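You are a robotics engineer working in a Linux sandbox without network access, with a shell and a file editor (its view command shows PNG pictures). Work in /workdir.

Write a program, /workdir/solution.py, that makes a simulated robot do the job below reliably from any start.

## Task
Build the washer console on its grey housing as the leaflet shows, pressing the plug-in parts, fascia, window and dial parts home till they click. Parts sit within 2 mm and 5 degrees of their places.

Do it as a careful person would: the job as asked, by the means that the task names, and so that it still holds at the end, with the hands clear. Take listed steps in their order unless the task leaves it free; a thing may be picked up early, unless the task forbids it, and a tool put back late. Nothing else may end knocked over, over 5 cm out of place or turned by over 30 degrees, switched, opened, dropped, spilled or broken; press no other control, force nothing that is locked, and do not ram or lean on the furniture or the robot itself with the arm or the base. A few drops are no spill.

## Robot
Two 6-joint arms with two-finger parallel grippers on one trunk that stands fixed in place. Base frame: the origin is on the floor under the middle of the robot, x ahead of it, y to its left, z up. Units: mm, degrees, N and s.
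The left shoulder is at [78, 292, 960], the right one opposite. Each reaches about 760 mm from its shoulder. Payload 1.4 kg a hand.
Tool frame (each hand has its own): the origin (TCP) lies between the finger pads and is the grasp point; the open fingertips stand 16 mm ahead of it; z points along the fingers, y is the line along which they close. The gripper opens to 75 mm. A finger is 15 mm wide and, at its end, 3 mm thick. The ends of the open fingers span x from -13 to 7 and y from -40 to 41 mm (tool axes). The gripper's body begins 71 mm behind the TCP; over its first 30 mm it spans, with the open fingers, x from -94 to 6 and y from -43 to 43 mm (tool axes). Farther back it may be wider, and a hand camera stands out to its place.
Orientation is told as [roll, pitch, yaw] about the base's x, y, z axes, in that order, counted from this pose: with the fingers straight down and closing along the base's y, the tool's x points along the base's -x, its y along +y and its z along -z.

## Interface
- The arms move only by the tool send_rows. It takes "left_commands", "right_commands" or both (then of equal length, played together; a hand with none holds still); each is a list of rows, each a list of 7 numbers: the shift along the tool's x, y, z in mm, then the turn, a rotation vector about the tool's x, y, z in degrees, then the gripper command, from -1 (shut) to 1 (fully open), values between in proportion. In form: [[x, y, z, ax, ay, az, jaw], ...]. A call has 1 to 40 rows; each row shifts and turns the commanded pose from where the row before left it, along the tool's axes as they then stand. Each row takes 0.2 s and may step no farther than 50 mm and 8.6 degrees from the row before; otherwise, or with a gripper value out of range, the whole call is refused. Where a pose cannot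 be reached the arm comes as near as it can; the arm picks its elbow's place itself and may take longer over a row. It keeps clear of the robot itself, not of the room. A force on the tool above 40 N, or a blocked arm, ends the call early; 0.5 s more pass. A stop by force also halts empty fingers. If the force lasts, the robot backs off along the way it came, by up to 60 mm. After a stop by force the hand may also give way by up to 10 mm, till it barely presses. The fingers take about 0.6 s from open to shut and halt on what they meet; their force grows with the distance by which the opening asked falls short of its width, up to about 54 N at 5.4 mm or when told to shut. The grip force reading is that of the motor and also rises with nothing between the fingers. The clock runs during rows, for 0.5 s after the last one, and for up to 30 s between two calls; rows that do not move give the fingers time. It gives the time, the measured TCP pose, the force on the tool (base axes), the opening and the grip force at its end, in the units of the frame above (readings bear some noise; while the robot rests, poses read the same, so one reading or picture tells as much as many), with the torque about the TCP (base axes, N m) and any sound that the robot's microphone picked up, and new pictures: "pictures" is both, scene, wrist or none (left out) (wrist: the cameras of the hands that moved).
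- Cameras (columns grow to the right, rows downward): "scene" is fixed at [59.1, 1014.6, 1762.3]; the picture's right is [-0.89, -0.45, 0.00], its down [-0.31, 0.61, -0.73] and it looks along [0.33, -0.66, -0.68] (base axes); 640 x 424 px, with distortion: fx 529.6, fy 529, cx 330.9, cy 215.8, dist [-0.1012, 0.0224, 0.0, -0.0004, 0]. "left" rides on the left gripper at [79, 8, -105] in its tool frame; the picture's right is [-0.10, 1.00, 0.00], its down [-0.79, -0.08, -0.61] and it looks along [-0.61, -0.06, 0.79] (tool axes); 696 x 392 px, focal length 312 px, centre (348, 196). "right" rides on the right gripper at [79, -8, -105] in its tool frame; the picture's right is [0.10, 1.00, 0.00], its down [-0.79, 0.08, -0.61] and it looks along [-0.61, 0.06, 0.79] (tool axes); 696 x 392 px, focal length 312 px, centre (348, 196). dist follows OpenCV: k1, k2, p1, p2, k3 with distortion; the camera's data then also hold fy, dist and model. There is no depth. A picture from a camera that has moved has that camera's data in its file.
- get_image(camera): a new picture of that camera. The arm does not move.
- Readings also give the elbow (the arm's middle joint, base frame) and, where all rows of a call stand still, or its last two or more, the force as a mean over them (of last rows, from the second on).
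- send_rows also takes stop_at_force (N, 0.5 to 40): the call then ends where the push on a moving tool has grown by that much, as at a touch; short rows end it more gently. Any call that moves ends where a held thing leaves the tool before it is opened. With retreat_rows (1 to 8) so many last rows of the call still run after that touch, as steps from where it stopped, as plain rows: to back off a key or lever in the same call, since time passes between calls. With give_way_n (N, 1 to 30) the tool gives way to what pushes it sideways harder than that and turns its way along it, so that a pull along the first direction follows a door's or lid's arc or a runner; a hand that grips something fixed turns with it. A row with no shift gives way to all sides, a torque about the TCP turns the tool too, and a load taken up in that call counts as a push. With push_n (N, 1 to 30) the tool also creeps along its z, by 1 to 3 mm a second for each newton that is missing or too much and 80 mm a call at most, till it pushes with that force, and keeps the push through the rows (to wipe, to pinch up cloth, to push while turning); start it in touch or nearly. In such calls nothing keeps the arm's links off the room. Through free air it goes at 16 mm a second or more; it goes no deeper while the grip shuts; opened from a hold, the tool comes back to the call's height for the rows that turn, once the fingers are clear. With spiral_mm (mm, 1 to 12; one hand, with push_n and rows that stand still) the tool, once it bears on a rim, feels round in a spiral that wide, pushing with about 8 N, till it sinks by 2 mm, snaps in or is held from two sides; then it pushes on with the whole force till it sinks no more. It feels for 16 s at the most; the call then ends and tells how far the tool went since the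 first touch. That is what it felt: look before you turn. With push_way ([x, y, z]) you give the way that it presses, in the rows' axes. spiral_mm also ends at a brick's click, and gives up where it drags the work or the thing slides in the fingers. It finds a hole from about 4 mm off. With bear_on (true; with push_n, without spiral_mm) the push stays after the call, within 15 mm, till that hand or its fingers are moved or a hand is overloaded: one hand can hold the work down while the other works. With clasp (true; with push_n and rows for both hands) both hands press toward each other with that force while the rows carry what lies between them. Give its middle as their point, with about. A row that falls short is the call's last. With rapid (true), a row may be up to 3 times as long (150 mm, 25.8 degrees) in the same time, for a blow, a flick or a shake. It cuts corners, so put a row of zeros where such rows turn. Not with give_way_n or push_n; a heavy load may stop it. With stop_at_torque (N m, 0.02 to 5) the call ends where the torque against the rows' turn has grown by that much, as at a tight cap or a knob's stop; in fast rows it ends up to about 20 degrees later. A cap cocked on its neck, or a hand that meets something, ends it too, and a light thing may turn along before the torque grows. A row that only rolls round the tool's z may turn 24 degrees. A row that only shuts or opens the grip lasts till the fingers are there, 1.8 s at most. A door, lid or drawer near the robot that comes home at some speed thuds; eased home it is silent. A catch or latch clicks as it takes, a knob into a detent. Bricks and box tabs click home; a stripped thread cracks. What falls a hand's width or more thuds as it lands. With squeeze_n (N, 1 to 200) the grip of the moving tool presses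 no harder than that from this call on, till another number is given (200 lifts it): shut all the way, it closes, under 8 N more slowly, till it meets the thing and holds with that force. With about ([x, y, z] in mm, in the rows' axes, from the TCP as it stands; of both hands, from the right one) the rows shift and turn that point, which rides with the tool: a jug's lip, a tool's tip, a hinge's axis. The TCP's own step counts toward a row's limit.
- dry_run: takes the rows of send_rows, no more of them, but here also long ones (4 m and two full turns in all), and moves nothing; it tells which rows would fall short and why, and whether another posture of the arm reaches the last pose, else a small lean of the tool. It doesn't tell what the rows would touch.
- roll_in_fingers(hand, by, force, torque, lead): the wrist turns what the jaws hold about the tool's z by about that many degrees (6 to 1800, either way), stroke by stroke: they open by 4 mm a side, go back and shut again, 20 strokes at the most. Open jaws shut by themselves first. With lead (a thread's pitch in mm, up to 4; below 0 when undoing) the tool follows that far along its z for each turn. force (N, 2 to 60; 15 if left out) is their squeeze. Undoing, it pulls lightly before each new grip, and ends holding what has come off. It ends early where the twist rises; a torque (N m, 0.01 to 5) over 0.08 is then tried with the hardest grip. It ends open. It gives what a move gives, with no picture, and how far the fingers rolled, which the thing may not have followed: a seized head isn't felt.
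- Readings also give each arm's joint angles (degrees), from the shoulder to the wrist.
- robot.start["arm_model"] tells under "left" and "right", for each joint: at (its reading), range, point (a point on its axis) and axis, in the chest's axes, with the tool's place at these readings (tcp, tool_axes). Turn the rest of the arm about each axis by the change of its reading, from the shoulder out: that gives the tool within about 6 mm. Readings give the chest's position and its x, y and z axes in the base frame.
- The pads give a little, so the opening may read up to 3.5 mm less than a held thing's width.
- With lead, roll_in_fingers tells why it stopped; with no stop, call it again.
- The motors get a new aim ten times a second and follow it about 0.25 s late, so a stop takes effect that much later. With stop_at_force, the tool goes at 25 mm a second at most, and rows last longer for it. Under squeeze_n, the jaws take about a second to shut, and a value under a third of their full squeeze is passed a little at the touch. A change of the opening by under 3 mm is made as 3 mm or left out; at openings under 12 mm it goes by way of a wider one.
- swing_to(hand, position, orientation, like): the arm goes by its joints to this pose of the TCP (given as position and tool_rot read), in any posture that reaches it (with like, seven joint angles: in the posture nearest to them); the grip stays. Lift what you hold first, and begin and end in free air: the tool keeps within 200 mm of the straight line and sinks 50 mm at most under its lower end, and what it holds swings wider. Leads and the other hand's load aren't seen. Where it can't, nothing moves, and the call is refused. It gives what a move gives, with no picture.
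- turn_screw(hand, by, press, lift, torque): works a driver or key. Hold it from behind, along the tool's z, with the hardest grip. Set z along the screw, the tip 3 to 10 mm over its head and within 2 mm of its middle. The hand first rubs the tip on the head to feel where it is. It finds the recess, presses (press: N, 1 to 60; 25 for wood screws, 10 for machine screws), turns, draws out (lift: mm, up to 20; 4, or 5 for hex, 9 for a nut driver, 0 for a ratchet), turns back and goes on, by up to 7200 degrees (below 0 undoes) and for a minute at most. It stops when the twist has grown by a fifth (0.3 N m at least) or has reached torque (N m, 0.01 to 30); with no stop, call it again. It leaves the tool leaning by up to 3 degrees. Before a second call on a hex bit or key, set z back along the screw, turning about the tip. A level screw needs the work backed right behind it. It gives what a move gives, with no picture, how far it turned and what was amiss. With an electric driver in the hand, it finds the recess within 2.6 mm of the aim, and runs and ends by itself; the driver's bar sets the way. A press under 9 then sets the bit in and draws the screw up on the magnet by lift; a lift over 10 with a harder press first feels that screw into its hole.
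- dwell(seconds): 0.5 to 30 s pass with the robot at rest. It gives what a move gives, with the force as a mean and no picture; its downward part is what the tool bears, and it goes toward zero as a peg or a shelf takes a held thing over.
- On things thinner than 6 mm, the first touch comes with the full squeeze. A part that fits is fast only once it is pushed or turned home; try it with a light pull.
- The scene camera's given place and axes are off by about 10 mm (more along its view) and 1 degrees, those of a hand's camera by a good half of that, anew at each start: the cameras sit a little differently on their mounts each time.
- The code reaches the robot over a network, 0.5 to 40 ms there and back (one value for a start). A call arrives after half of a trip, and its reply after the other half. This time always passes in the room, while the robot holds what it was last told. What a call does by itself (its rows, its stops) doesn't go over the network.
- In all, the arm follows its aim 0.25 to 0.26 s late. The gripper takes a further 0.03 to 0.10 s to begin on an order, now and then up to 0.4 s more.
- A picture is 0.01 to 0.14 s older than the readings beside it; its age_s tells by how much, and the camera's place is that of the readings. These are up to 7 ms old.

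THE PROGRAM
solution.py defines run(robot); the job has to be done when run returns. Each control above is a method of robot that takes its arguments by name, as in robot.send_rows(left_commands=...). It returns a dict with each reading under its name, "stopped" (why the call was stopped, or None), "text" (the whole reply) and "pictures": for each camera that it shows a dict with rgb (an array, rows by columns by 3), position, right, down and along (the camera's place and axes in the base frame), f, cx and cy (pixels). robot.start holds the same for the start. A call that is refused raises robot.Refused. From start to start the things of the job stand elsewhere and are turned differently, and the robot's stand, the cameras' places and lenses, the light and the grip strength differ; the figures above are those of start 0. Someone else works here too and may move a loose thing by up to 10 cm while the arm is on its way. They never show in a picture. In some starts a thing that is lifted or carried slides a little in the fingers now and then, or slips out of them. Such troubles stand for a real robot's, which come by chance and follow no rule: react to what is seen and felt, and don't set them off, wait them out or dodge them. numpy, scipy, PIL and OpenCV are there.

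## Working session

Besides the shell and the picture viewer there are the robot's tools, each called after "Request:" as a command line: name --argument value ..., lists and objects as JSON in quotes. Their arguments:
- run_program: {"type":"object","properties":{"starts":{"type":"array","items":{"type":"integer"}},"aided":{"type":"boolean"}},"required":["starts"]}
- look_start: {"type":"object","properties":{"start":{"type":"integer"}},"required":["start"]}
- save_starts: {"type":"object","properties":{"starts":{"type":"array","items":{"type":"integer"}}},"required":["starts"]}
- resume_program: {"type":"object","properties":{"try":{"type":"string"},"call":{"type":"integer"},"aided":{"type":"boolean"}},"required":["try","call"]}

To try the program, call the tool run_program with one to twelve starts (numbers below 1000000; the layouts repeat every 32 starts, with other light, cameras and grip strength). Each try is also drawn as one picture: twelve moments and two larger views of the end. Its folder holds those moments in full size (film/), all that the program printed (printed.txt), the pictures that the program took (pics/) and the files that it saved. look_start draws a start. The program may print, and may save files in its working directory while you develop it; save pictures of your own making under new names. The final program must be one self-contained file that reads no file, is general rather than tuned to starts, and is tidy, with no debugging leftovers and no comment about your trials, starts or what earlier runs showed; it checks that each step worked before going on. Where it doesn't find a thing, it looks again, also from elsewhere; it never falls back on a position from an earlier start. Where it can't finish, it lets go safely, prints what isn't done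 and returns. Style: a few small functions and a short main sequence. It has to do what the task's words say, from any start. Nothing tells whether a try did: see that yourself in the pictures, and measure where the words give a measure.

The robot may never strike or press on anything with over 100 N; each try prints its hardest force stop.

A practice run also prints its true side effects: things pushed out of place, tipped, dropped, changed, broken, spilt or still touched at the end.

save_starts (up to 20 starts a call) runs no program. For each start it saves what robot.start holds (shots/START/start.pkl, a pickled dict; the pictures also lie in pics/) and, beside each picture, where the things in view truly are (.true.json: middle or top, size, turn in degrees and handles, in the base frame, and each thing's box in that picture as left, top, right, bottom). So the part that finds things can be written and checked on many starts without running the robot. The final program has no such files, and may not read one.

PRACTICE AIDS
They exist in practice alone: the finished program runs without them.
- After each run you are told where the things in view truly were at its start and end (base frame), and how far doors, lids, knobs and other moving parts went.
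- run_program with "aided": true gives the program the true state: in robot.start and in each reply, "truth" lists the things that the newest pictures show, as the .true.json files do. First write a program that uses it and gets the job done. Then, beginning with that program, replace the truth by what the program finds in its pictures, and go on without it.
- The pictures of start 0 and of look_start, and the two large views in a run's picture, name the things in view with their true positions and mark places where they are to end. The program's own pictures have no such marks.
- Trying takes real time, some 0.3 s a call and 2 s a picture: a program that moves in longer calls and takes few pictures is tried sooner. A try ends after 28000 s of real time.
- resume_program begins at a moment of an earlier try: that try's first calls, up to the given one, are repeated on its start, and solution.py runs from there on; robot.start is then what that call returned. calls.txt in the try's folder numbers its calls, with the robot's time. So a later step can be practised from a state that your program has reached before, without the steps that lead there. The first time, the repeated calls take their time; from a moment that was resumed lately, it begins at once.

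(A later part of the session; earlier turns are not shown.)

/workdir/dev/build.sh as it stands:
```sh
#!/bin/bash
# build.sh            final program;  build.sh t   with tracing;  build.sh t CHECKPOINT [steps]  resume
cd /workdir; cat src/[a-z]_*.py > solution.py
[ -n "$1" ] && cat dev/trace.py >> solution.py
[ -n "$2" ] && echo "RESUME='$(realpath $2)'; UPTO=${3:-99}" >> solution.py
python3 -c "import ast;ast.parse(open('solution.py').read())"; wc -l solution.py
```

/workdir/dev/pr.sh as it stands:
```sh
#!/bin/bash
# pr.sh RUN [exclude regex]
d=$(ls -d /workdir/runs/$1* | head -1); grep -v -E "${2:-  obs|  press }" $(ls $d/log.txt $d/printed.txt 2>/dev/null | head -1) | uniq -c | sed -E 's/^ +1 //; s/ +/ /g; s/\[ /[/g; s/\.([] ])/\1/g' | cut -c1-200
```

Request:
run_program --starts '[133,4,26,25]' --aided true

```text
start 133: the program ran to its end; ended at 945 s after 412 calls; force stops 0; side effects: none; picture: runs/068_start133/film.png
truly, at the start (base frame, mm): console housing middle [567.0, 7.0, 749.0], turned -92.0 degrees; circuit board middle [480.0, 2.0, 762.0], turned 91.0 degrees; key frame middle [705.0, 286.0, 746.0], turned -63.0 degrees; red push key middle [347.0, -33.0, 755.0], turned -73.0 degrees; blue push key middle [482.0, 231.0, 755.0], turned 137.0 degrees; grey push key middle [391.0, 184.0, 755.0], turned -56.0 degrees; grey push key middle [407.0, -88.0, 755.0], turned 46.0 degrees; grey push key middle [407.0, 283.0, 755.0], turned -170.0 degrees; green push key middle [359.0, -98.0, 755.0], turned 139.0 degrees; light ring middle [802.0, -349.0, 751.0], turned -64.0 degrees; console fascia middle [676.0, 26.0, 756.0], turned -88.0 degrees; relay middle [399.0, 137.0, 747.0], turned 137.0 degrees; relay middle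 [348.0, 127.0, 747.0], turned 164.0 degrees; film capacitor middle [741.0, 1.0, 745.0], turned -140.0 degrees; buzzer middle [447.0, 194.0, 748.0], turned 173.0 degrees; time display middle [448.0, 346.0, 746.0], turned -104.0 degrees
truly, at the end (base frame, mm): console housing middle [567.0, 7.0, 749.0], turned -92.0 degrees; circuit board middle [480.0, 2.0, 762.0], turned 91.0 degrees; red push key middle [347.0, -33.0, 755.0], turned -73.0 degrees; blue push key middle [482.0, 231.0, 755.0], turned 137.0 degrees; grey push key middle [391.0, 184.0, 755.0], turned -56.0 degrees; grey push key middle [407.0, -88.0, 755.0], turned 46.0 degrees; grey push key middle [407.0, 283.0, 755.0], turned -170.0 degrees; green push key middle [359.0, -98.0, 755.0], turned 139.0 degrees; light ring middle [383.0, -512.0, 751.0], turned -99.0 degrees; console fascia middle [438.0, -438.0, 756.0], turned -58.0 degrees; relay middle [399.0, 137.0, 747.0], turned 137.0 degrees; relay middle [352.0, 195.0, 747.0], turned 162.0 degrees; film capacitor middle [379.0, 76.0, 745.0], turned 107.0 degrees; buzzer middle [404.0, -150.0, 748.0], turned 161.0 degrees; time display middle [448.0, 346.0, 746.0], turned -104.0 degrees; selector rotor middle [465.0, -294.0, 750.0], turned -126.0 degrees
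cpu 153 real 492 mem 624; drag capacitor; drag capacitor; GOT capacitor 4; drag light ring; GOT light ring 2; buzzer True 0

start 4: the program ran to its end; ended at 480 s after 218 calls; force stops 0; side effects: none; picture: runs/068_start4/film.png
truly, at the start (base frame, mm): console housing middle [525.0, -101.0, 749.0], turned -89.0 degrees; circuit board middle [436.0, -82.0, 763.0], turned -93.0 degrees; key frame middle [671.0, 179.0, 746.0], turned -98.0 degrees; red push key middle [355.0, -414.0, 755.0], turned -9.0 degrees; blue push key middle [342.0, -79.0, 755.0], turned 70.0 degrees; grey push key middle [382.0, 84.0, 755.0], turned 75.0 degrees; grey push key middle [682.0, -221.0, 755.0], turned 50.0 degrees; grey push key middle [381.0, -93.0, 755.0], turned 101.0 degrees; green push key middle [339.0, 3.0, 755.0], turned -33.0 degrees; light ring middle [642.0, -320.0, 751.0], turned -129.0 degrees; console fascia middle [605.0, -100.0, 756.0], turned -90.0 degrees; relay middle [595.0, 310.0, 747.0], turned -18.0 degrees; relay middle [594.0, 73.0, 747.0], turned 27.0 degrees; film capacitor middle [369.0, -136.0, 745.0], turned 138.0 degrees; buzzer middle [660.0, 55.0, 748.0], turned 72.0 degrees; time display middle [360.0, 209.0, 746.0], turned 84.0 degrees
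truly, at the end (base frame, mm): console housing middle [525.0, -101.0, 749.0], turned -89.0 degrees; key frame middle [671.0, 179.0, 746.0], turned -98.0 degrees; red push key middle [355.0, -414.0, 755.0], turned -9.0 degrees; blue push key middle [342.0, -79.0, 755.0], turned 70.0 degrees; grey push key middle [682.0, -221.0, 755.0], turned 50.0 degrees; green push key middle [339.0, 3.0, 755.0], turned -33.0 degrees; light ring middle [642.0, -320.0, 751.0], turned -129.0 degrees; console fascia middle [605.0, -100.0, 756.0], turned -90.0 degrees; relay middle [595.0, 310.0, 747.0], turned -18.0 degrees; buzzer middle [500.0, 437.0, 748.0], turned 170.0 degrees; selector rotor middle [464.0, -474.0, 750.0], turned 114.0 degrees; display window middle [559.0, -385.0, 754.0], turned -85.0 degrees; dial bezel middle [379.0, -306.0, 745.0], turned -10.0 degrees; programme grip middle [383.0, -498.0, 749.0], turned 104.0 degrees; centre cap middle [414.0, -402.0, 745.0], turned 94.0 degrees; trim holder middle [526.0, -351.0, 746.0], turned -85.0 degrees
cpu 104 real 311 mem 624; drag knob; GOT knob 2; buzzer True 0

start 26: the program ran to its end; ended at 460 s after 212 calls; force stops 0; side effects: none; picture: runs/068_start26/film.png
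truly, at the start (base frame, mm): console housing middle [478.0, 121.0, 749.0], turned -90.0 degrees; circuit board middle [378.0, 87.0, 763.0], turned -89.0 degrees; key frame middle [562.0, 396.0, 746.0], turned -97.0 degrees; red push key middle [291.0, 53.0, 755.0], turned 133.0 degrees; blue push key middle [307.0, 247.0, 755.0], turned -50.0 degrees; grey push key middle [268.0, 236.0, 755.0], turned 117.0 degrees; grey push key middle [324.0, 148.0, 755.0], turned -9.0 degrees; grey push key middle [306.0, 94.0, 755.0], turned -179.0 degrees; green push key middle [348.0, 305.0, 755.0], turned 102.0 degrees; light ring middle [302.0, -182.0, 751.0], turned 164.0 degrees; console fascia middle [570.0, 118.0, 756.0], turned -93.0 degrees; relay middle [414.0, 504.0, 747.0], turned 180.0 degrees; relay middle [468.0, 514.0, 747.0], turned -61.0 degrees; film capacitor middle [648.0, 400.0, 745.0], turned -125.0 degrees; buzzer middle [656.0, 5.0, 748.0], turned -12.0 degrees; time display middle [349.0, 405.0, 746.0], turned 125.0 degrees
truly, at the end (base frame, mm): console housing middle [478.0, 121.0, 749.0], turned -90.0 degrees; circuit board middle [378.0, 87.0, 763.0], turned -89.0 degrees; key frame middle [562.0, 396.0, 746.0], turned -97.0 degrees; red push key middle [291.0, 53.0, 755.0], turned 133.0 degrees; blue push key middle [307.0, 247.0, 755.0], turned -50.0 degrees; grey push key middle [268.0, 236.0, 755.0], turned 117.0 degrees; grey push key middle [324.0, 148.0, 755.0], turned -9.0 degrees; grey push key middle [306.0, 94.0, 755.0], turned -179.0 degrees; green push key middle [348.0, 305.0, 755.0], turned 102.0 degrees; light ring middle [302.0, -182.0, 751.0], turned 164.0 degrees; console fascia middle [570.0, 118.0, 756.0], turned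 -93.0 degrees; relay middle [414.0, 504.0, 747.0], turned 180.0 degrees; relay middle [468.0, 514.0, 747.0], turned -61.0 degrees; buzzer middle [499.0, -440.0, 748.0], turned -32.0 degrees; selector rotor middle [591.0, -145.0, 750.0], turned 175.0 degrees; display window middle [479.0, -188.0, 754.0], turned -91.0 degrees
cpu 101 real 304 mem 624; drag knob; GOT knob 2; buzzer True 0

start 25: the program ran to its end; ended at 395 s after 182 calls; force stops 0; side effects: none; picture: runs/068_start25/film.png
truly, at the start (base frame, mm): console housing middle [510.0, -27.0, 749.0], turned -90.0 degrees; circuit board middle [415.0, -48.0, 763.0], turned -85.0 degrees; key frame middle [697.0, 247.0, 746.0], turned -164.0 degrees; red push key middle [440.0, 239.0, 755.0], turned 147.0 degrees; blue push key middle [309.0, -276.0, 755.0], turned 172.0 degrees; grey push key middle [334.0, -119.0, 755.0], turned -100.0 degrees; grey push key middle [305.0, -383.0, 755.0], turned 100.0 degrees; grey push key middle [304.0, 46.0, 755.0], turned 81.0 degrees; green push key middle [365.0, -232.0, 755.0], turned -99.0 degrees; light ring middle [531.0, -460.0, 751.0], turned 64.0 degrees; console fascia middle [595.0, -47.0, 756.0], turned -90.0 degrees; relay middle [314.0, 97.0, 747.0], turned -11.0 degrees; relay middle [333.0, 156.0, 747.0], turned -61.0 degrees; film capacitor middle [398.0, 123.0, 745.0], turned 70.0 degrees; buzzer middle [322.0, 219.0, 748.0], turned -114.0 degrees; time display middle [355.0, 312.0, 746.0], turned -48.0 degrees
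truly, at the end (base frame, mm): console housing middle [510.0, -27.0, 749.0], turned -90.0 degrees; circuit board middle [415.0, -48.0, 763.0], turned -85.0 degrees; key frame middle [697.0, 247.0, 746.0], turned -164.0 degrees; red push key middle [440.0, 239.0, 755.0], turned 147.0 degrees; blue push key middle [309.0, -276.0, 755.0], turned 172.0 degrees; grey push key middle [334.0, -119.0, 755.0], turned -100.0 degrees; grey push key middle [305.0, -383.0, 755.0], turned 100.0 degrees; grey push key middle [304.0, 46.0, 755.0], turned 81.0 degrees; green push key middle [365.0, -232.0, 755.0], turned -99.0 degrees; light ring middle [531.0, -460.0, 751.0], turned 64.0 degrees; console fascia middle [595.0, -47.0, 756.0], turned -90.0 degrees; relay middle [314.0, 97.0, 747.0], turned -11.0 degrees; relay middle [333.0, 156.0, 747.0], turned -61.0 degrees; film capacitor middle [398.0, 123.0, 745.0], turned 70.0 degrees; buzzer middle [497.0, 445.0, 748.0], turned 22.0 degrees; time display middle [356.0, 308.0, 746.0], turned -47.0 degrees
cpu 96 real 274 mem 624; buzzer True 0
```

```bash
cd /workdir; for s in 133 4 26 25; do echo "== $s"; dev/pr.sh 068_start$s | grep -E "DRAG|found|MOVE|TROUBLE|#|===|truth|SWEEP" | cut -c1-130 | awk -v s=$s '{print}' | grep -v -E "truth .* tilt (0|90)$" ; done
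```

```text
== 133
 71 found capacitor [742 0 745] yaw -140 tilt 90 moved 0.4 1 best 0.67
 71 MOVE none
 80 found fascia [677 25 756] yaw -88 tilt 0 moved 0.5 0 best 0.72
 121 found capacitor [742 0 745] yaw -141 tilt 90 moved 0.3 1 best 0.72
 121 MOVE none
 121 DRAG capacitor right [-53.6 45 0 ] lean 60 roll 0.87 [16.9 -8 6.3]
 148 found capacitor [729 29 745] yaw 178 tilt 90 moved 43.3 41 best 0.63
 157 found capacitor [729 29 745] yaw 179 tilt 90 moved 0.3 1 best 0.66
 157 MOVE none
 157 DRAG capacitor left [-53.6 45 0 ] lean 55 roll -0.82 [23.2 -15.9 3.7]
 178 found capacitor [681 67 745] yaw 166 tilt 90 moved 8.9 13 best 0.63
 178 MOVE capacitor left w 19 cost 0.7 via [371 75] tilt 90 leans 45 45
 216 found capacitor [379 76 745] yaw 107 tilt 90 moved 1.8 1 best 0.55
 227 found light ring [800 -349 751] yaw -0 tilt 0 moved 0.6 0 best 0.78
 227 MOVE none
 227 DRAG light ring right [-65.8 23.9 0 ] lean 65 roll 0.91 [24.6 -8.2 15.4]
 248 found light ring [765 -327 751] yaw -0 tilt 0 moved 28.9 0 best 0.71
 257 found light ring [765 -328 751] yaw 0 tilt 0 moved 0.4 0 best 0.78
 257 MOVE light ring right w 39 cost 2.7 via [380 -510] tilt 0 leans 51 51
 293 found light ring [384 -511 751] yaw -1 tilt 0 moved 2.4 1 best 0.50
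 293 === TILT
 304 found buzzer [448 194 748] yaw -7 tilt 1 moved 0.2 0 best 0.51
 304 MOVE buzzer left w 14 cost 0.2 final leans 34 15
 329 === RIGHT True
 339 found buzzer [441 206 747] yaw -0 tilt 90 moved 8.6 90 best 0.43
 339 MOVE buzzer left w 14 cost 0.0 via [380 340] tilt 90 leans 0 0
 373 found buzzer [380 346 747] yaw 0 tilt 90 moved 1.2 1 best 0.45
 373 MOVE buzzer left w 14 cost 0.5 final leans 35 55
 410 found buzzer [405 -150 748] yaw -0 tilt 0 moved 0.6 0 best 0.59
== 4
 71 found knob [763 -471 749] yaw -3 tilt 1 moved 0.1 0 best 0.60
 71 MOVE none
 71 DRAG knob right [-53.6 45 0 ] lean 65 roll -0.78 [24.9 -16.5 10.9]
 90 found knob [713 -432 749] yaw -3 tilt 0 moved 6.0 0 best 0.50
 90 MOVE knob right w 33 cost 0.8 via [380 -498] tilt 0 leans 50 50
 125 found knob [382 -498 749] yaw 27 tilt 1 moved 1.5 0 best 0.56
 125 === TILT
 136 found buzzer [660 54 748] yaw -0 tilt 0 moved 0.4 0 best 0.54
 136 MOVE buzzer left w 14 cost 0.8 final leans 45 5
 162 === RIGHT True
 182 found buzzer [404 137 747] yaw 117 tilt 57 moved 6.1 57 best 0.40
 182 truth [404.0, 137.0, 747.0] yaw 138.00 tilt 55
 182 MOVE buzzer left w 14 cost 0.1 final leans 17 40
 216 found buzzer [500 437 748] yaw 0 tilt 0 moved 1.5 0 best 0.29
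== 26
 71 found knob [780 -227 749] yaw -0 tilt 0 moved 0.7 1 best 0.70
 71 MOVE none
 71 DRAG knob right [-65.8 23.9 0 ] lean 65 roll -0.78 [25.3 -5.5 13.8]
 92 found knob [719 -207 749] yaw -0 tilt 0 moved 6.0 0 best 0.66
 92 MOVE knob right w 34 cost 0.8 via [380 -426] tilt 0 leans 50 50
 128 found knob [379 -424 749] yaw 0 tilt 0 moved 3.6 1 best 0.53
 128 === TILT
 139 found buzzer [656 4 748] yaw 0 tilt 0 moved 0.8 0 best 0.55
 139 MOVE buzzer right w 14 cost 0.5 final leans 50 0
 165 === RIGHT True
 175 found buzzer [498 -301 747] yaw -6 tilt 90 moved 8.3 90 best 0.38
 175 MOVE buzzer right w 14 cost 0.5 final leans 35 55
 210 found buzzer [500 -439 748] yaw -75 tilt 0 moved 1.2 0 best 0.45
== 25
 62 === TILT
 71 found buzzer [323 219 748] yaw -3 tilt 1 moved 0.5 0 best 0.51
 71 MOVE buzzer left w 14 cost 0.1 final leans 24 25
 97 === RIGHT True
 107 found buzzer [402 189 747] yaw -148 tilt 90 moved 6.1 90 best 0.45
 107 MOVE buzzer left w 14 cost 0.0 via [320 232] tilt 90 leans 0 0
 141 found buzzer [320 241 747] yaw -179 tilt 90 moved 0.6 1 best 0.44
 141 MOVE buzzer left w 14 cost 0.5 final leans 35 55
 180 found buzzer [499 445 748] yaw 0 tilt 0 moved 1.3 16 best 0.53
```

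```bash
cd /workdir; dev/build.sh; awk 'length>120' solution.py; python3 dev/unused.py | grep -v shadows; cp solution.py dev/sol_069.py; rm -rf dev/src8; cp -r src dev/src8; sed -n '/^def clear_pulls/,/^def hand_pose/p' solution.py; sed -n '/^def drag/,/^def is_seated/p' solution.py; sed -n '/^def find_again/,/^def check_there/p' solution.py
```

```text
2289 solution.py
unused attr measured_at
long observe 27
long fit_in 26
def clear_pulls(world, part):
    """The pulls by which a part can slide to a better spot: how much better it is, the pull, and its steps."""
    relief, middle = world.relief(part), part.middle()
    for pull in (apply(turn(2, way), (70, 0, 0)) for way in range(0, 360, 20)):
        steps = np.array([shift(*pull * share) for share in np.linspace(0.15, 1, 7)])
        on_way, at_end = (relief.room(steps @ part.pose, part.kind.surface, by) for by in (1, 12))
        before, after = (abs(np.hypot(x - 60, abs(y) - 300) - 400) for x, y, _ in (middle, middle + pull))
        if after < max(before, 150) and world.table[cell_of(middle + 1.4 * pull)] and min(*on_way, at_end[-1]) > -1:
            yield before - after, pull, steps


def hooks(arm, part, way):
    """Poses of the shut fingers on or behind a part that is to go along `way`, and how surely each takes it along."""
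    shape, middle, tips = Relief([part]), part.middle(), hand_points(6)[0]
    size, outward = np.max((middle - part.corners()) @ way), turn(2, heading(middle[:2] - [60, 300 * arm.sign]))
    stances = np.array([outward @ hand_pose((6, 0, 0), yaw, leaning) @ turn(2, spin) @ shift(-1, 0, -16)
                        for yaw, leaning, spin in lattice(range(-20, 21, 10), range(0, 75, 5), range(-90, 91, 30))])
    tools = np.vstack([shift(*middle - (size + gap) * way) @ stances for gap in (12, 8, 4, 0, -4, -9, -14, -20)])
    tools = tools[leeway(arm, tools) > -15]
    tools[:, 2, 3] -= np.minimum(shape.room(tools, tips, 2), Relief([]).room(tools, tips, 0) - 2)
    soon, later = (-shape.room(shift(*by * way) @ tools, tips, 2) for by in (6, 18))  # how high they'd have to climb
    behind = (middle - (tools @ (0, 0, 16, 1))[:, :3]) @ way > size  # from farther in, they may tip it over
    return tools, (0.3 + 0.45 * soon.clip(0, 7) / 7 + 0.25 * np.maximum(soon, later).clip(0, 8) / 8) / (3 - 2 * behind)


def way_to_drag(world, part):
    """The arm, its pose and the pull, if any, with which the shut fingers best draw or sweep a part along."""
    relief, ways = world.relief(part), []
    for arm, (gain, pull, steps) in itertools.product(world.arms, clear_pulls(world, part)):
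        tools, sure = hooks(arm, part, unit(pull))
        trouble = functools.partial(awkwardness, arm, relief, openings=6, lift=30, gripping=False)
        cost = trouble(tools) + lean(tools) / 150 - min(gain, 60) / 2 - 8 * sure
        tools, cost = tools[np.isfinite(cost)], cost[np.isfinite(cost)]
        best = np.argsort(cost)[:150]
        cost = cost[best] + np.max([trouble(step @ tools[best]) for step in steps], axis=0) / 2
        if np.isfinite(cost.min(initial=np.inf)):
            ways.append((cost.min(), (arm, tools[best[cost.argmin()]], pull)))
    return min(ways, key=lambda pair: pair[0], default=(0, None))[1]


def hand_pose(position, yaw=0, leaning=0):
def drag(world, part, arm, tool, pull):
    """Lays the shut fingers on or behind a part that can't be gripped where it lies, and takes it along."""
    hold = inv(part.pose) @ tool
    arm.grip(6)
    travel(world, arm, raised(tool, 30))
    check_there(world, arm, part)
    arm.setbacks.append((tool, 0.4))
    arm.settle(raised(part.pose @ hold, 10), within=1.5, size=0.6)
    check_there(world, arm, part)
    arm.ease(raised(part.pose @ hold, -1), 0.4)
    way = [shift(*pull * share) @ part.pose @ hold for share in (0, *np.linspace(0, 1, 8), 1, 1)]
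    on_top = apply(tool, hand_points(6)[0])[:, 2].min() > TABLE + 3
    forces = np.r_[0.4, np.ones(8), 0.4, 0] * (2.5 if on_top else 0.5)
    part.pose = shift(*pull) @ part.pose
    arm.send([arm.pressing(pose, apply(pose, (0, 0, 16)), force) for pose, force in zip(way, forces)], step=4)
    arm.move([raised(way[-1], 35)], step=10)


def is_seated(world, eyes, part):
def find_again(world, thing):
    """Finds a thing anew, with all that is built onto it.

    It looks where the thing was, then farther off, then over the whole table, then closely at likely places.
    What it doesn't find at once may have fallen over.
    """
    group, views = world.group(thing), []
    known, radius = [other for other in world.things if other not in group], thing.kind.radius
    spots = [(thing.middle(), 140, 30), (thing.middle(), 240, 160), (None, 0, 0)]
    for spot, up, reach in spots:
        views += look_around(world, spot, up + radius / 2) if up else sweep(world)
        area = spot[:2] + np.array([[-1], [1]]) * (reach + radius) if up else WHOLE
        fits = sightings(world, as_one(group), known, views, area)
        if fits and fits[0][0] > FOUND:
            move = fits[0][1].pose @ inv(thing.pose)
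            thing.alarms *= length(fits[0][1].pose[:3, 3] - thing.pose[:3, 3]) < 3
            for each in group:
                each.pose = move @ each.pose
            return
        thing.fallen = True
        for _, guess in fits if not up else ():
            if len(spots) < 9 and all(length(guess.middle() - other) > 30 for other, _, _ in spots[3:]):
                spots.append((guess.middle(), 140, 30))
    raise Lost(f"the {thing.name} can't be found")


def check_there(world, arm, thing):
```

Request:
run_program --starts '[164,165,136,137]'

```text
start 164: the program ran to its end; ended at 3432 s after 1566 calls; force stops 1, the hardest at 40 N; side effects: none; picture: runs/069_start164/film.png
truly, at the start (base frame, mm): console housing middle [525.0, -101.0, 749.0], turned -89.0 degrees; circuit board middle [436.0, -81.0, 763.0], turned -93.0 degrees; key frame middle [671.0, 179.0, 746.0], turned -98.0 degrees; red push key middle [356.0, -414.0, 755.0], turned -9.0 degrees; blue push key middle [342.0, -79.0, 755.0], turned 70.0 degrees; grey push key middle [382.0, 84.0, 755.0], turned 75.0 degrees; grey push key middle [682.0, -221.0, 755.0], turned 50.0 degrees; grey push key middle [382.0, -93.0, 755.0], turned 101.0 degrees; green push key middle [339.0, 3.0, 755.0], turned -33.0 degrees; light ring middle [642.0, -320.0, 751.0], turned -129.0 degrees; console fascia middle [605.0, -100.0, 756.0], turned -90.0 degrees; relay middle [595.0, 310.0, 747.0], turned -18.0 degrees; relay middle [594.0, 73.0, 747.0], turned 27.0 degrees; film capacitor middle [369.0, -136.0, 745.0], turned 138.0 degrees; buzzer middle [660.0, 56.0, 748.0], turned 72.0 degrees; time display middle [360.0, 209.0, 746.0], turned 84.0 degrees
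truly, at the end (base frame, mm): console housing middle [527.0, -102.0, 749.0], turned -89.0 degrees; red push key middle [512.0, 14.0, 768.0], turned 113.0 degrees; blue push key middle [513.0, -7.0, 768.0], turned 58.0 degrees; grey push key middle [514.0, -49.0, 768.0], turned 76.0 degrees; grey push key middle [515.0, -70.0, 768.0], turned 97.0 degrees; grey push key middle [513.0, -28.0, 768.0], turned 73.0 degrees; green push key middle [515.0, -91.0, 768.0], turned -67.0 degrees; console fascia middle [527.0, -102.0, 761.0], turned -89.0 degrees; time display middle [528.0, -148.0, 764.0], turned -89.0 degrees; display window middle [528.0, -148.0, 779.0], turned 91.0 degrees; dial bezel middle [530.0, -212.0, 779.0], turned -54.0 degrees; programme grip middle [530.0, -212.0, 794.0], turned 124.0 degrees; centre cap middle [530.0, -212.0, 806.0], turned 96.0 degrees; trim holder middle [526.0, -351.0, 746.0], turned -85.0 degrees

start 165: the program ran to its end; ended at 5210 s after 2381 calls; force stops 0; side effects: none; picture: runs/069_start165/film.png
truly, at the start (base frame, mm): console housing middle [567.0, 7.0, 749.0], turned -92.0 degrees; circuit board middle [480.0, 2.0, 762.0], turned 91.0 degrees; key frame middle [705.0, 286.0, 746.0], turned -63.0 degrees; red push key middle [347.0, -33.0, 755.0], turned -73.0 degrees; blue push key middle [482.0, 231.0, 755.0], turned 137.0 degrees; grey push key middle [391.0, 184.0, 755.0], turned -56.0 degrees; grey push key middle [407.0, -88.0, 755.0], turned 46.0 degrees; grey push key middle [407.0, 283.0, 755.0], turned -170.0 degrees; green push key middle [359.0, -98.0, 755.0], turned 139.0 degrees; light ring middle [802.0, -349.0, 751.0], turned -64.0 degrees; console fascia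 middle [676.0, 26.0, 756.0], turned -88.0 degrees; relay middle [399.0, 137.0, 747.0], turned 137.0 degrees; relay middle [348.0, 127.0, 747.0], turned 164.0 degrees; film capacitor middle [741.0, 1.0, 745.0], turned -140.0 degrees; buzzer middle [447.0, 194.0, 748.0], turned 173.0 degrees; time display middle [448.0, 346.0, 746.0], turned -104.0 degrees
truly, at the end (base frame, mm): console housing middle [552.0, 2.0, 749.0], turned -96.0 degrees; red push key middle [551.0, 118.0, 768.0], turned 27.0 degrees; blue push key middle [549.0, 97.0, 768.0], turned 138.0 degrees; grey push key middle [547.0, 76.0, 768.0], turned -48.0 degrees; grey push key middle [543.0, 34.0, 768.0], turned 55.0 degrees; grey push key middle [545.0, 55.0, 768.0], turned 138.0 degrees; green push key middle [541.0, 13.0, 768.0], turned 85.0 degrees; console fascia middle [552.0, 2.0, 761.0], turned -96.0 degrees; time display middle [547.0, -44.0, 764.0], turned -95.0 degrees; selector rotor middle [644.0, -117.0, 754.0], turned -149.0 degrees; display window middle [547.0, -44.0, 779.0], turned -95.0 degrees; dial bezel middle [541.0, -108.0, 779.0], turned -88.0 degrees; programme grip middle [650.0, -138.0, 757.0], turned -179.0 degrees; centre cap middle [542.0, -106.0, 785.0], turned 42.0 degrees; plug-in parts holder middle [570.0, 262.0, 746.0], turned -90.0 degrees
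Stopped: the cap can't be found. Not built in: cap.

start 136: the program ran to its end; ended at 3530 s after 1589 calls; force stops 0; side effects: none; picture: runs/069_start136/film.png
truly, at the start (base frame, mm): console housing middle [393.0, 52.0, 749.0], turned -88.0 degrees; circuit board middle [315.0, 50.0, 763.0], turned -90.0 degrees; key frame middle [615.0, 275.0, 746.0], turned -5.0 degrees; red push key middle [317.0, -131.0, 755.0], turned -114.0 degrees; blue push key middle [241.0, 274.0, 755.0], turned 132.0 degrees; grey push key middle [247.0, 200.0, 755.0], turned -82.0 degrees; grey push key middle [229.0, -297.0, 755.0], turned -96.0 degrees; grey push key middle [210.0, 175.0, 755.0], turned 105.0 degrees; light ring middle [246.0, -99.0, 751.0], turned 44.0 degrees; console fascia middle [499.0, 71.0, 756.0], turned 84.0 degrees; relay middle [583.0, 149.0, 747.0], turned -59.0 degrees; relay middle [335.0, 242.0, 747.0], turned -172.0 degrees; film capacitor middle [207.0, -35.0, 745.0], turned 134.0 degrees; buzzer middle [239.0, 352.0, 748.0], turned 107.0 degrees; time display middle [385.0, 460.0, 746.0], turned -71.0 degrees; selector rotor middle [214.0, 88.0, 750.0], turned -156.0 degrees
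truly, at the end (base frame, mm): console housing middle [398.0, 53.0, 749.0], turned -89.0 degrees; red push key middle [384.0, 169.0, 768.0], turned 111.0 degrees; blue push key middle [384.0, 148.0, 768.0], turned 28.0 degrees; grey push key middle [384.0, 127.0, 768.0], turned 175.0 degrees; grey push key middle [385.0, 106.0, 768.0], turned -141.0 degrees; grey push key middle [386.0, 85.0, 768.0], turned -7.0 degrees; green push key middle [386.0, 64.0, 768.0], turned -68.0 degrees; light ring middle [401.0, -56.0, 761.0], turned 13.0 degrees; console fascia middle [398.0, 53.0, 761.0], turned -89.0 degrees; time display middle [399.0, 8.0, 764.0], turned -89.0 degrees; display window middle [399.0, 7.0, 779.0], turned -89.0 degrees; dial bezel middle [400.0, -57.0, 779.0], turned 146.0 degrees; programme grip middle [401.0, -56.0, 794.0], turned 82.0 degrees; centre cap middle [401.0, -56.0, 805.0], turned 8.0 degrees; plug-in parts holder middle [420.0, 312.0, 746.0], turned -90.0 degrees; trim holder middle [428.0, -213.0, 746.0], turned -89.0 degrees

start 137: the program ran to its end; ended at 3736 s after 1689 calls; force stops 0; side effects: none; picture: runs/069_start137/film.png
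truly, at the start (base frame, mm): console housing middle [405.0, 34.0, 749.0], turned -92.0 degrees; circuit board middle [281.0, 87.0, 763.0], turned -94.0 degrees; key frame middle [576.0, 39.0, 746.0], turned -98.0 degrees; red push key middle [321.0, 265.0, 755.0], turned -90.0 degrees; blue push key middle [338.0, -29.0, 755.0], turned 63.0 degrees; grey push key middle [193.0, -111.0, 755.0], turned -97.0 degrees; grey push key middle [269.0, -118.0, 755.0], turned 60.0 degrees; grey push key middle [338.0, 78.0, 755.0], turned 53.0 degrees; green push key middle [220.0, 126.0, 755.0], turned -43.0 degrees; light ring middle [248.0, -206.0, 751.0], turned 77.0 degrees; console fascia middle [497.0, 63.0, 756.0], turned -86.0 degrees; relay middle [596.0, 208.0, 747.0], turned -78.0 degrees; relay middle [207.0, 376.0, 747.0], turned 86.0 degrees; film capacitor middle [204.0, 72.0, 745.0], turned -121.0 degrees; buzzer middle [662.0, 286.0, 748.0], turned 52.0 degrees; time display middle [230.0, 304.0, 746.0], turned 173.0 degrees
truly, at the end (base frame, mm): console housing middle [411.0, 33.0, 749.0], turned -92.0 degrees; light ring middle [407.0, -76.0, 761.0], turned -32.0 degrees; console fascia middle [411.0, 33.0, 761.0], turned -92.0 degrees; time display middle [409.0, -12.0, 764.0], turned -93.0 degrees; display window middle [409.0, -13.0, 779.0], turned -92.0 degrees; dial bezel middle [406.0, -76.0, 779.0], turned -135.0 degrees; programme grip middle [407.0, -76.0, 794.0], turned -50.0 degrees; centre cap middle [407.0, -76.0, 805.0], turned 134.0 degrees; trim holder middle [420.0, -215.0, 746.0], turned -90.0 degrees
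```

```bash
cd /workdir; ls runs | tail -20; cat runs/069_start165/printed.txt | tail; ls runs/069_start165/pics | wc -l; ls runs/069_start165/film; cat dev/near.py
```

```text
065_start128
065_start129
065_start130
065_start131
066_start132
066_start133
066_start134
066_start135
067_start133
067_start26
067_start4
067_start5
068_start133
068_start25
068_start26
068_start4
069_start136
069_start137
069_start164
069_start165
Stopped: the cap can't be found. Not built in: cap.
1390
00_0s.png
01_77s.png
02_258s.png
03_516s.png
04_884s.png
05_1218s.png
06_1855s.png
07_2537s.png
08_3127s.png
09_3652s.png
10_4491s.png
11_5210s.png
# near.py OUT run x,y,z from to [half] [cols] [maxn]: crops about a point from the hand pictures of a try
import sys,glob,json,os,cv2,numpy as np
sys.path.insert(0,'/workdir'); from mont import mont
out,run,xyz,a,b=sys.argv[1:6]; half=float(sys.argv[6]) if len(sys.argv)>6 else 45; cols=int(sys.argv[7]) if len(sys.argv)>7 else 8; mx=int(sys.argv[8]) if len(sys.argv)>8 else 48
p=np.array(xyz.split(','),float); d=glob.glob(f'/workdir/runs/{run}')[0]; ims=[];labs=[];S=170
for f in sorted((f for f in glob.glob(d+'/pics/*.png') if 'scene' not in f),key=lambda f:int(os.path.basename(f).split('_')[0])):
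    n=int(os.path.basename(f).split('_')[0])
    if not int(a)<=n<=int(b): continue
    c=json.load(open(f[:-4]+'.json')); v=p-c['position']; z=v@c['along']; x,y=c['cx']+c['f']*(v@c['right'])/z,c['cy']+c['f']*(v@c['down'])/z
    if z<30 or not(0<x<696 and 0<y<392) or np.linalg.norm(v)>330: continue
    h=half*312/z; s=S/2/h; im=(255*(cv2.imread(f)/255)**.75).astype(np.uint8)
    ims.append(cv2.warpAffine(im,np.array([[s,0,(h-x)*s],[0,s,(h-y)*s]]),(S,S),flags=cv2.INTER_CUBIC)); labs.append(f'{n}{os.path.basename(f).split("_")[1][0]} {np.linalg.norm(v):.0f}')
print(len(ims)); k=np.unique(np.linspace(0,len(ims)-1,mx).round().astype(int)); mont([ims[i] for i in k],out,cols,1,[labs[i] for i in k])
```

```bash
cd /workdir; cat src/k_work.py
```

```text
# ---------------------------------------------------------------- handling the parts

SQUEEZE = 30
ASIDE = [(0, 0), (0, 0), (1.2, 0), (-1.2, 0), (0, 1.2), (0, -1.2)]


def check_reach(world, arm, pose):
    """Asks the robot whether the arm can get to a pose."""
    if not arm.can_follow(clear_route(world, arm, raised(pose, 40)) + [pose]):
        arm.setbacks.append((pose, 3))
        raise Trouble("a pose is out of reach")


def take(world, part, move):
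    """Grips a part and lifts it."""
    arm, part.pose = move.arm, move.pick
    arm.grip(move.width + 9)
    travel(world, arm, raised(part.pose @ move.grasp, 40))
    check_there(world, arm, part)
    check_reach(world, arm, part.pose @ move.grasp)
    check_reach(world, arm, move.put @ move.grasp)
    arm.settle(raised(part.pose @ move.grasp, 14), within=1.5)
    check_there(world, arm, part)
    arm.settle(part.pose @ move.grasp, size=0.8)
    arm.grip(0, squeeze_n=SQUEEZE)
    if not 0.75 * move.width - 1 < arm.width < move.width + 3:
        arm.grip(move.width + 9)
        raise Trouble(f"the {part.name} is not in the fingers")
    arm.held, arm.in_hand, arm.gripped = part, inv(arm.tool()) @ part.pose, arm.width
    arm.in_hand[1, 3] -= (arm.in_hand @ move.grasp)[1, 3]
    arm.move([raised(arm.tool(), 35)], step=12)
    observe(world, [arm])


def carry(world, arm, pose):
    travel(world, arm, pose @ inv(arm.in_hand))


def let_go(arm, gap):
    """Opens the fingers by `gap` and lifts them clear, square to their closing line."""
    arm.held = None
    arm.grip(arm.width + gap)
    away = unit(UP - arm.tool()[2, 1] * arm.tool()[:3, 1])
    arm.ease(shift(*10 * away) @ arm.tool(), 0.4)
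    arm.move([shift(*22 * away) @ arm.tool()], step=12)


def set_down(world, arm, pose):
    """Stands the held part on the table."""
    part = arm.held
    carry(world, arm, raised(pose, 25))
    check_load(world, [arm])
    if not has_room(world, arm, raised(pose, 2)):
        pose = standing(part)
    arm.settle(raised(pose, 8) @ inv(arm.in_hand), within=1.5)
    observe(world, [arm])
    arm.ease(raised(pose, -1.5) @ inv(arm.in_hand), 0.6)
    part.pose = standing(part)
    let_go(arm, 9)


def call_watcher(world, arm, place):
    """Brings the other hand to where it can watch the work. Gives the arms that look on."""
    other = world.other(arm)
    other.jaw = NARROW
    for pose in watch_poses(world, other, arm, place)[:4]:
        with contextlib.suppress(Trouble):
            travel(world, other, pose)
            return [arm, other]
    return [arm]


def line_up(world, eyes, place, within):
    """Holds the part at `place()` till the pictures no longer change where the hand has to be."""
    arm = eyes[0]
    for _ in range(4):
        before = arm.as_told(place() @ inv(arm.in_hand))
        arm.settle(place() @ inv(arm.in_hand), within, tries=2)
        observe(world, eyes)
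        if length((arm.as_told(place() @ inv(arm.in_hand)) - before)[:2, 3]) < within:
            return


def lower(arm, place, high, low):
    """Lowers the held part with a small shake, which helps it to find its way in."""
    steps = int(high - low)
    levels = np.r_[np.linspace(high, low, steps), low, low, low]
    arm.shake([raised(place, level) @ inv(arm.in_hand) for level in levels], [0.5] * steps + [0.35, 0.2, 0])


def check_housing(world, eyes, outlines):
    """Finds the housing anew, and gives up on the move, if the pictures don't show it where it was."""
    housing = world.named("housing")[0]
    top = topmost(world, housing)
    if support(outlines, top) < 0.15 or housing.alarms < 2 and slid(outlines, top):
        housing.alarms += 1
        for arm in eyes[::-1]:
            park(world, arm)
        find_again(world, housing)
        raise Trouble("the housing has moved")


def is_in_mouth(part, place):
    beside, above = misfit(part, place)
    return beside < 2 and above < part.kind.entry + 1.5


def press_home(arm, place, point):
    """Presses the held part into its place. A flat one that doesn't click is left there, for the fingertips."""
    part, flat = arm.held, arm.held.kind.loose > 0
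    if not arm.press(place @ inv(arm.in_hand), apply(place, (*point, 0)), 24 if flat else 31) and flat:
        part.pose = raised(place, 1.5)
        let_go(arm, 5)
        raise Trouble(f"the {part.name} lies in its seat but has not clicked")


def fit_in(world, arm, host, seat, clicks):
    """Puts the held part into its seat on `host`, and presses it till it clicks if it is of that kind."""
    part, kind, heard, eyes = arm.held, arm.held.kind, arm.clicks, [arm]
    high = headroom(world.relief(part), kind, host.pose @ seat)
    carry(world, arm, raised(host.pose @ seat, high))
    for number, aside in enumerate(ASIDE):
        if len(eyes) == 1:
            eyes = call_watcher(world, arm, host.pose @ seat)
        check_housing(world, eyes, check_load(world, eyes))
        if not has_room(world, arm, raised(host.pose @ seat, kind.loose)):
            raise Trouble(f"the {part.name} has slid too far in the fingers")
        if not number and high > kind.entry + 25:
            line_up(world, eyes, lambda: raised(host.pose @ seat, high - 10), 2)
        line_up(world, eyes, lambda: raised(host.pose @ shift(*aside) @ seat, kind.entry + 3.5), 0.8)
        lower(arm, host.pose @ shift(*aside) @ seat, kind.entry + 3.5, kind.loose - 3)
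        observe(world, eyes)
        if not clicks and misfit(part, host.pose @ seat)[1] < (2.2 if kind.radius > 100 else 4 + kind.loose / 3):
            return eyes
        if clicks and arm.clicks == heard and is_in_mouth(part, host.pose @ seat):
            park(world, world.other(arm))
            eyes = [arm]
            press_home(arm, host.pose @ seat, clicks)
        if clicks and arm.clicks > heard:
            return eyes
        arm.ease(raised(host.pose @ seat, kind.entry + 8) @ inv(arm.in_hand), 0.5)
    raise Trouble(f"the {part.name} does not go in")


def poke(world, part, point):
    """Presses with the fingertips on a part that lies in the mouth of its seat. Gives whether it clicked."""
    arm, tool, opening = way_to_poke(world, part, point)
    hold = inv(part.pose) @ tool
    arm.grip(opening)
    travel(world, arm, raised(tool, 30))
    observe(world, [arm])
    arm.settle(raised(part.pose @ hold, 8))
    observe(world, [arm])
    arm.ease(raised(part.pose @ hold, -1), 0.5)
    clicked = arm.press(raised(part.pose @ hold, -2), apply(part.pose, (*point, part.kind.height)))
    arm.move([raised(arm.tool(), 30)], step=10)
    return clicked


def drag(world, part, arm, tool, pull):
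    """Lays the shut fingers on or behind a part that can't be gripped where it lies, and takes it along."""
    hold = inv(part.pose) @ tool
    arm.grip(6)
    travel(world, arm, raised(tool, 30))
    check_there(world, arm, part)
    arm.setbacks.append((tool, 0.4))
    arm.settle(raised(part.pose @ hold, 10), within=1.5, size=0.6)
    check_there(world, arm, part)
    arm.ease(raised(part.pose @ hold, -1), 0.4)
    way = [shift(*pull * share) @ part.pose @ hold for share in (0, *np.linspace(0, 1, 8), 1, 1)]
    on_top = apply(tool, hand_points(6)[0])[:, 2].min() > TABLE + 3
    forces = np.r_[0.4, np.ones(8), 0.4, 0] * (2.5 if on_top else 0.5)
    part.pose = shift(*pull) @ part.pose
    arm.send([arm.pressing(pose, apply(pose, (0, 0, 16)), force) for pose, force in zip(way, forces)], step=4)
    arm.move([raised(way[-1], 35)], step=10)


def is_seated(world, eyes, part):
    """Whether a part that doesn't click has gone all the way down to its place."""
    place = inv(part.host.pose) @ part.pose
    observe(world, eyes)
    guesses = [raised(part.pose, height) for height in (0, 4, 8, 12)]
    doubt = np.r_[1, 1, 1.5, np.full(3, 40 / part.kind.radius)]
    edges = best_guess(world, eyes, part, guesses, doubt, shift(*part.middle()))
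    return edges > 0.2 and misfit(part, part.host.pose @ place)[1] < 2 + part.kind.loose / 3


def put_aside(world, arm):
    """Stands the held part on a bare spot near by, as it lies in the fingers; failing that, on what is under it."""
    part, relief = arm.held, world.relief(arm.held)
    puts = places_aside(world, relief, part)
    cost = awkwardness(arm, relief, raised(puts, 2) @ inv(arm.in_hand), round(arm.width) + 6)
    cost += length(puts[:, :3, 3] - part.pose[:3, 3]) / 300 + length(puts[:, :3, 0] - part.pose[:3, 0])
    for _ in range(5):
        if np.isfinite(cost.min(initial=np.inf)):
            put = puts[cost.argmin()]
            cost[length(puts[:, :3, 3] - put[:3, 3]) < 60] = np.inf
            with contextlib.suppress(Trouble):
                return set_down(world, arm, put)
    arm.ease(resting(relief, part) @ inv(arm.in_hand), 0.4)
    let_go(arm, 9)


def recover(world):
    """Lifts the hands clear, and puts down what they still hold."""
    for arm in world.arms:
        with contextlib.suppress(Trouble):
            arm.send([arm.aim] * 5)
        with contextlib.suppress(Trouble):
            if arm.has_lost_load():
                part, arm.held = arm.held, None
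                part.pose, part.fallen = resting(world.relief(part), part), True
                arm.grip(arm.gripped + 4)
            if arm.tool()[2, 3] < TABLE + 90:
                arm.move([raised(arm.tool(), 30)], step=10)
    for arm in world.arms:
        if arm.held:
            with contextlib.suppress(Trouble):
                put_aside(world, arm)


def carry_out(world, part, move, host=None, clicks=None):
    """Makes one move with a part. Gives whether it is built in then."""
    arm, heard = move.arm, move.arm.clicks
    seat = inv(host.pose) @ raised(move.put, -part.kind.loose) if move.final else None
    try:
        take(world, part, move)
        if not move.final:
            set_down(world, arm, move.put)
            return False
        eyes = fit_in(world, arm, host, seat, clicks)
    except Trouble:
        if not (clicks and move.final and arm.clicks > heard):
            arm.setbacks.append(((move.put if arm.held else move.pick) @ move.grasp, 0.4))
            raise
    part.pose, part.host = host.pose @ seat, host
    with contextlib.suppress(Trouble):
        let_go(arm, 5)
        if not clicks and not is_seated(world, eyes, part):
            part.host = None
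        park(world, world.other(arm))
    return part.host is host


def lies_at(part, place):
    """Whether a loose part lies in the mouth of its place, in any of the turns in which it looks the same."""
    return any(is_in_mouth(part, place @ turn(2, yaw)) for yaw in np.linspace(0, 360, part.kind.turns, endpoint=False))


def neighbour(world, part):
    """The nearest loose part, if any lies close to a part."""
    gaps = {other: other.distance(part.corners()).min() for other in world.things
            if other.kind.grips and not other.host and other is not part}
    return min((other for other in gaps if gaps[other] < 80), key=gaps.get, default=None)


def move_aside(world, part):
    find_again(world, part)
    if not (move := rough_move(world, part)):
        raise Trouble(f"the {part.name} is in the way")
    carry_out(world, part, move)


def locate(world, part):
    """Takes a fresh look at a loose part, and one more if it had moved. A lost one may lie under the fascia."""
    before, fascia = part.middle(), world.named("fascia")[0]
    try:
        find_again(world, part)
    except Lost:
        if part is fascia or fascia.host:
            raise
        move_aside(world, fascia)
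        find_again(world, part)
    if length(part.middle() - before) > 20:
        find_again(world, part)


def advance(world, part, host, place, clicks):
    """Brings a part one move nearer to its place, or clears the way to it. Gives whether it is built in then."""
    move, near = next_move(world, part, host.pose @ shift(*place)), neighbour(world, part)
    way = (not move or move.cost > 6) and way_to_drag(world, part)
    if not move and near and (part.dragged or not way):
        part.dragged = False
        move_aside(world, near)
    elif way:
        part.dragged = True
        drag(world, part, *way)
    elif move:
        return carry_out(world, part, move, host, clicks)
    else:
        raise Trouble(f"no way to take the {part.name}")
    return False


def install(world, name, host_name, place, clicks):
    """One step of the leaflet. It begins anew, from a fresh look, whenever something goes wrong."""
    part = min((thing for thing in world.named(name) if not thing.host), key=lambda thing: abs(thing.middle()[0] - 250))
    host, why, poked = world.named(host_name)[0], f"the {name} does not stay in its place", False
    for _ in range(14):
        try:
            if any(arm.held for arm in world.arms):
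                raise Trouble(why)
            locate(world, part)
            if world.group(host) == [host] and not host.host:
                find_again(world, host)
            poked = clicks and not poked and lies_at(part, host.pose @ shift(*place))
            if poke(world, part, clicks) if poked else advance(world, part, host, place, clicks):
                part.pose, part.host = host.pose @ shift(*place), host
                return
        except (Trouble, ValueError) as trouble:  # a ValueError: a fit or a plan had nothing to go by
            why = str(trouble)
            recover(world)
    raise Lost(why)


def run(robot):
    world, to_do = World(robot), list(STEPS)
    try:
        survey(world)
        lay = world.named("board")[0].middle()
        while to_do:
            install(world, *to_do[0])
            if to_do.pop(0) is STEPS[0] and not world.named("board rest"):
                look_for(world, ["board rest"], look_around(world, lay, 220))
    except (Trouble, Lost, ValueError) as trouble:
        print(f"Stopped: {trouble}. Not built in: {', '.join(step[0] for step in to_do)}.")
        recover(world)
    for arm in world.arms * 2:
        with contextlib.suppress(Trouble):
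            park(world, arm)
```

```bash
cd /workdir; mkdir -p v; wc -l runs/069_start165/calls.txt; grep -n -i -E "click|heard|sound" runs/069_start165/calls.txt | head -40; sed -n '1500,1505p' runs/069_start165/calls.txt; python3 dev/near.py v/a.png 069_start165 541,-108,790 1500 2400 60 8 56
```

```text
2381 runs/069_start165/calls.txt
1500 3240.8 s dry_run
1501 3248.0 s send_rows
1502 3248.7 s send_rows
1503 3249.2 s dry_run
1504 3249.2 s dry_run
1505 3249.4 s dry_run
128
```

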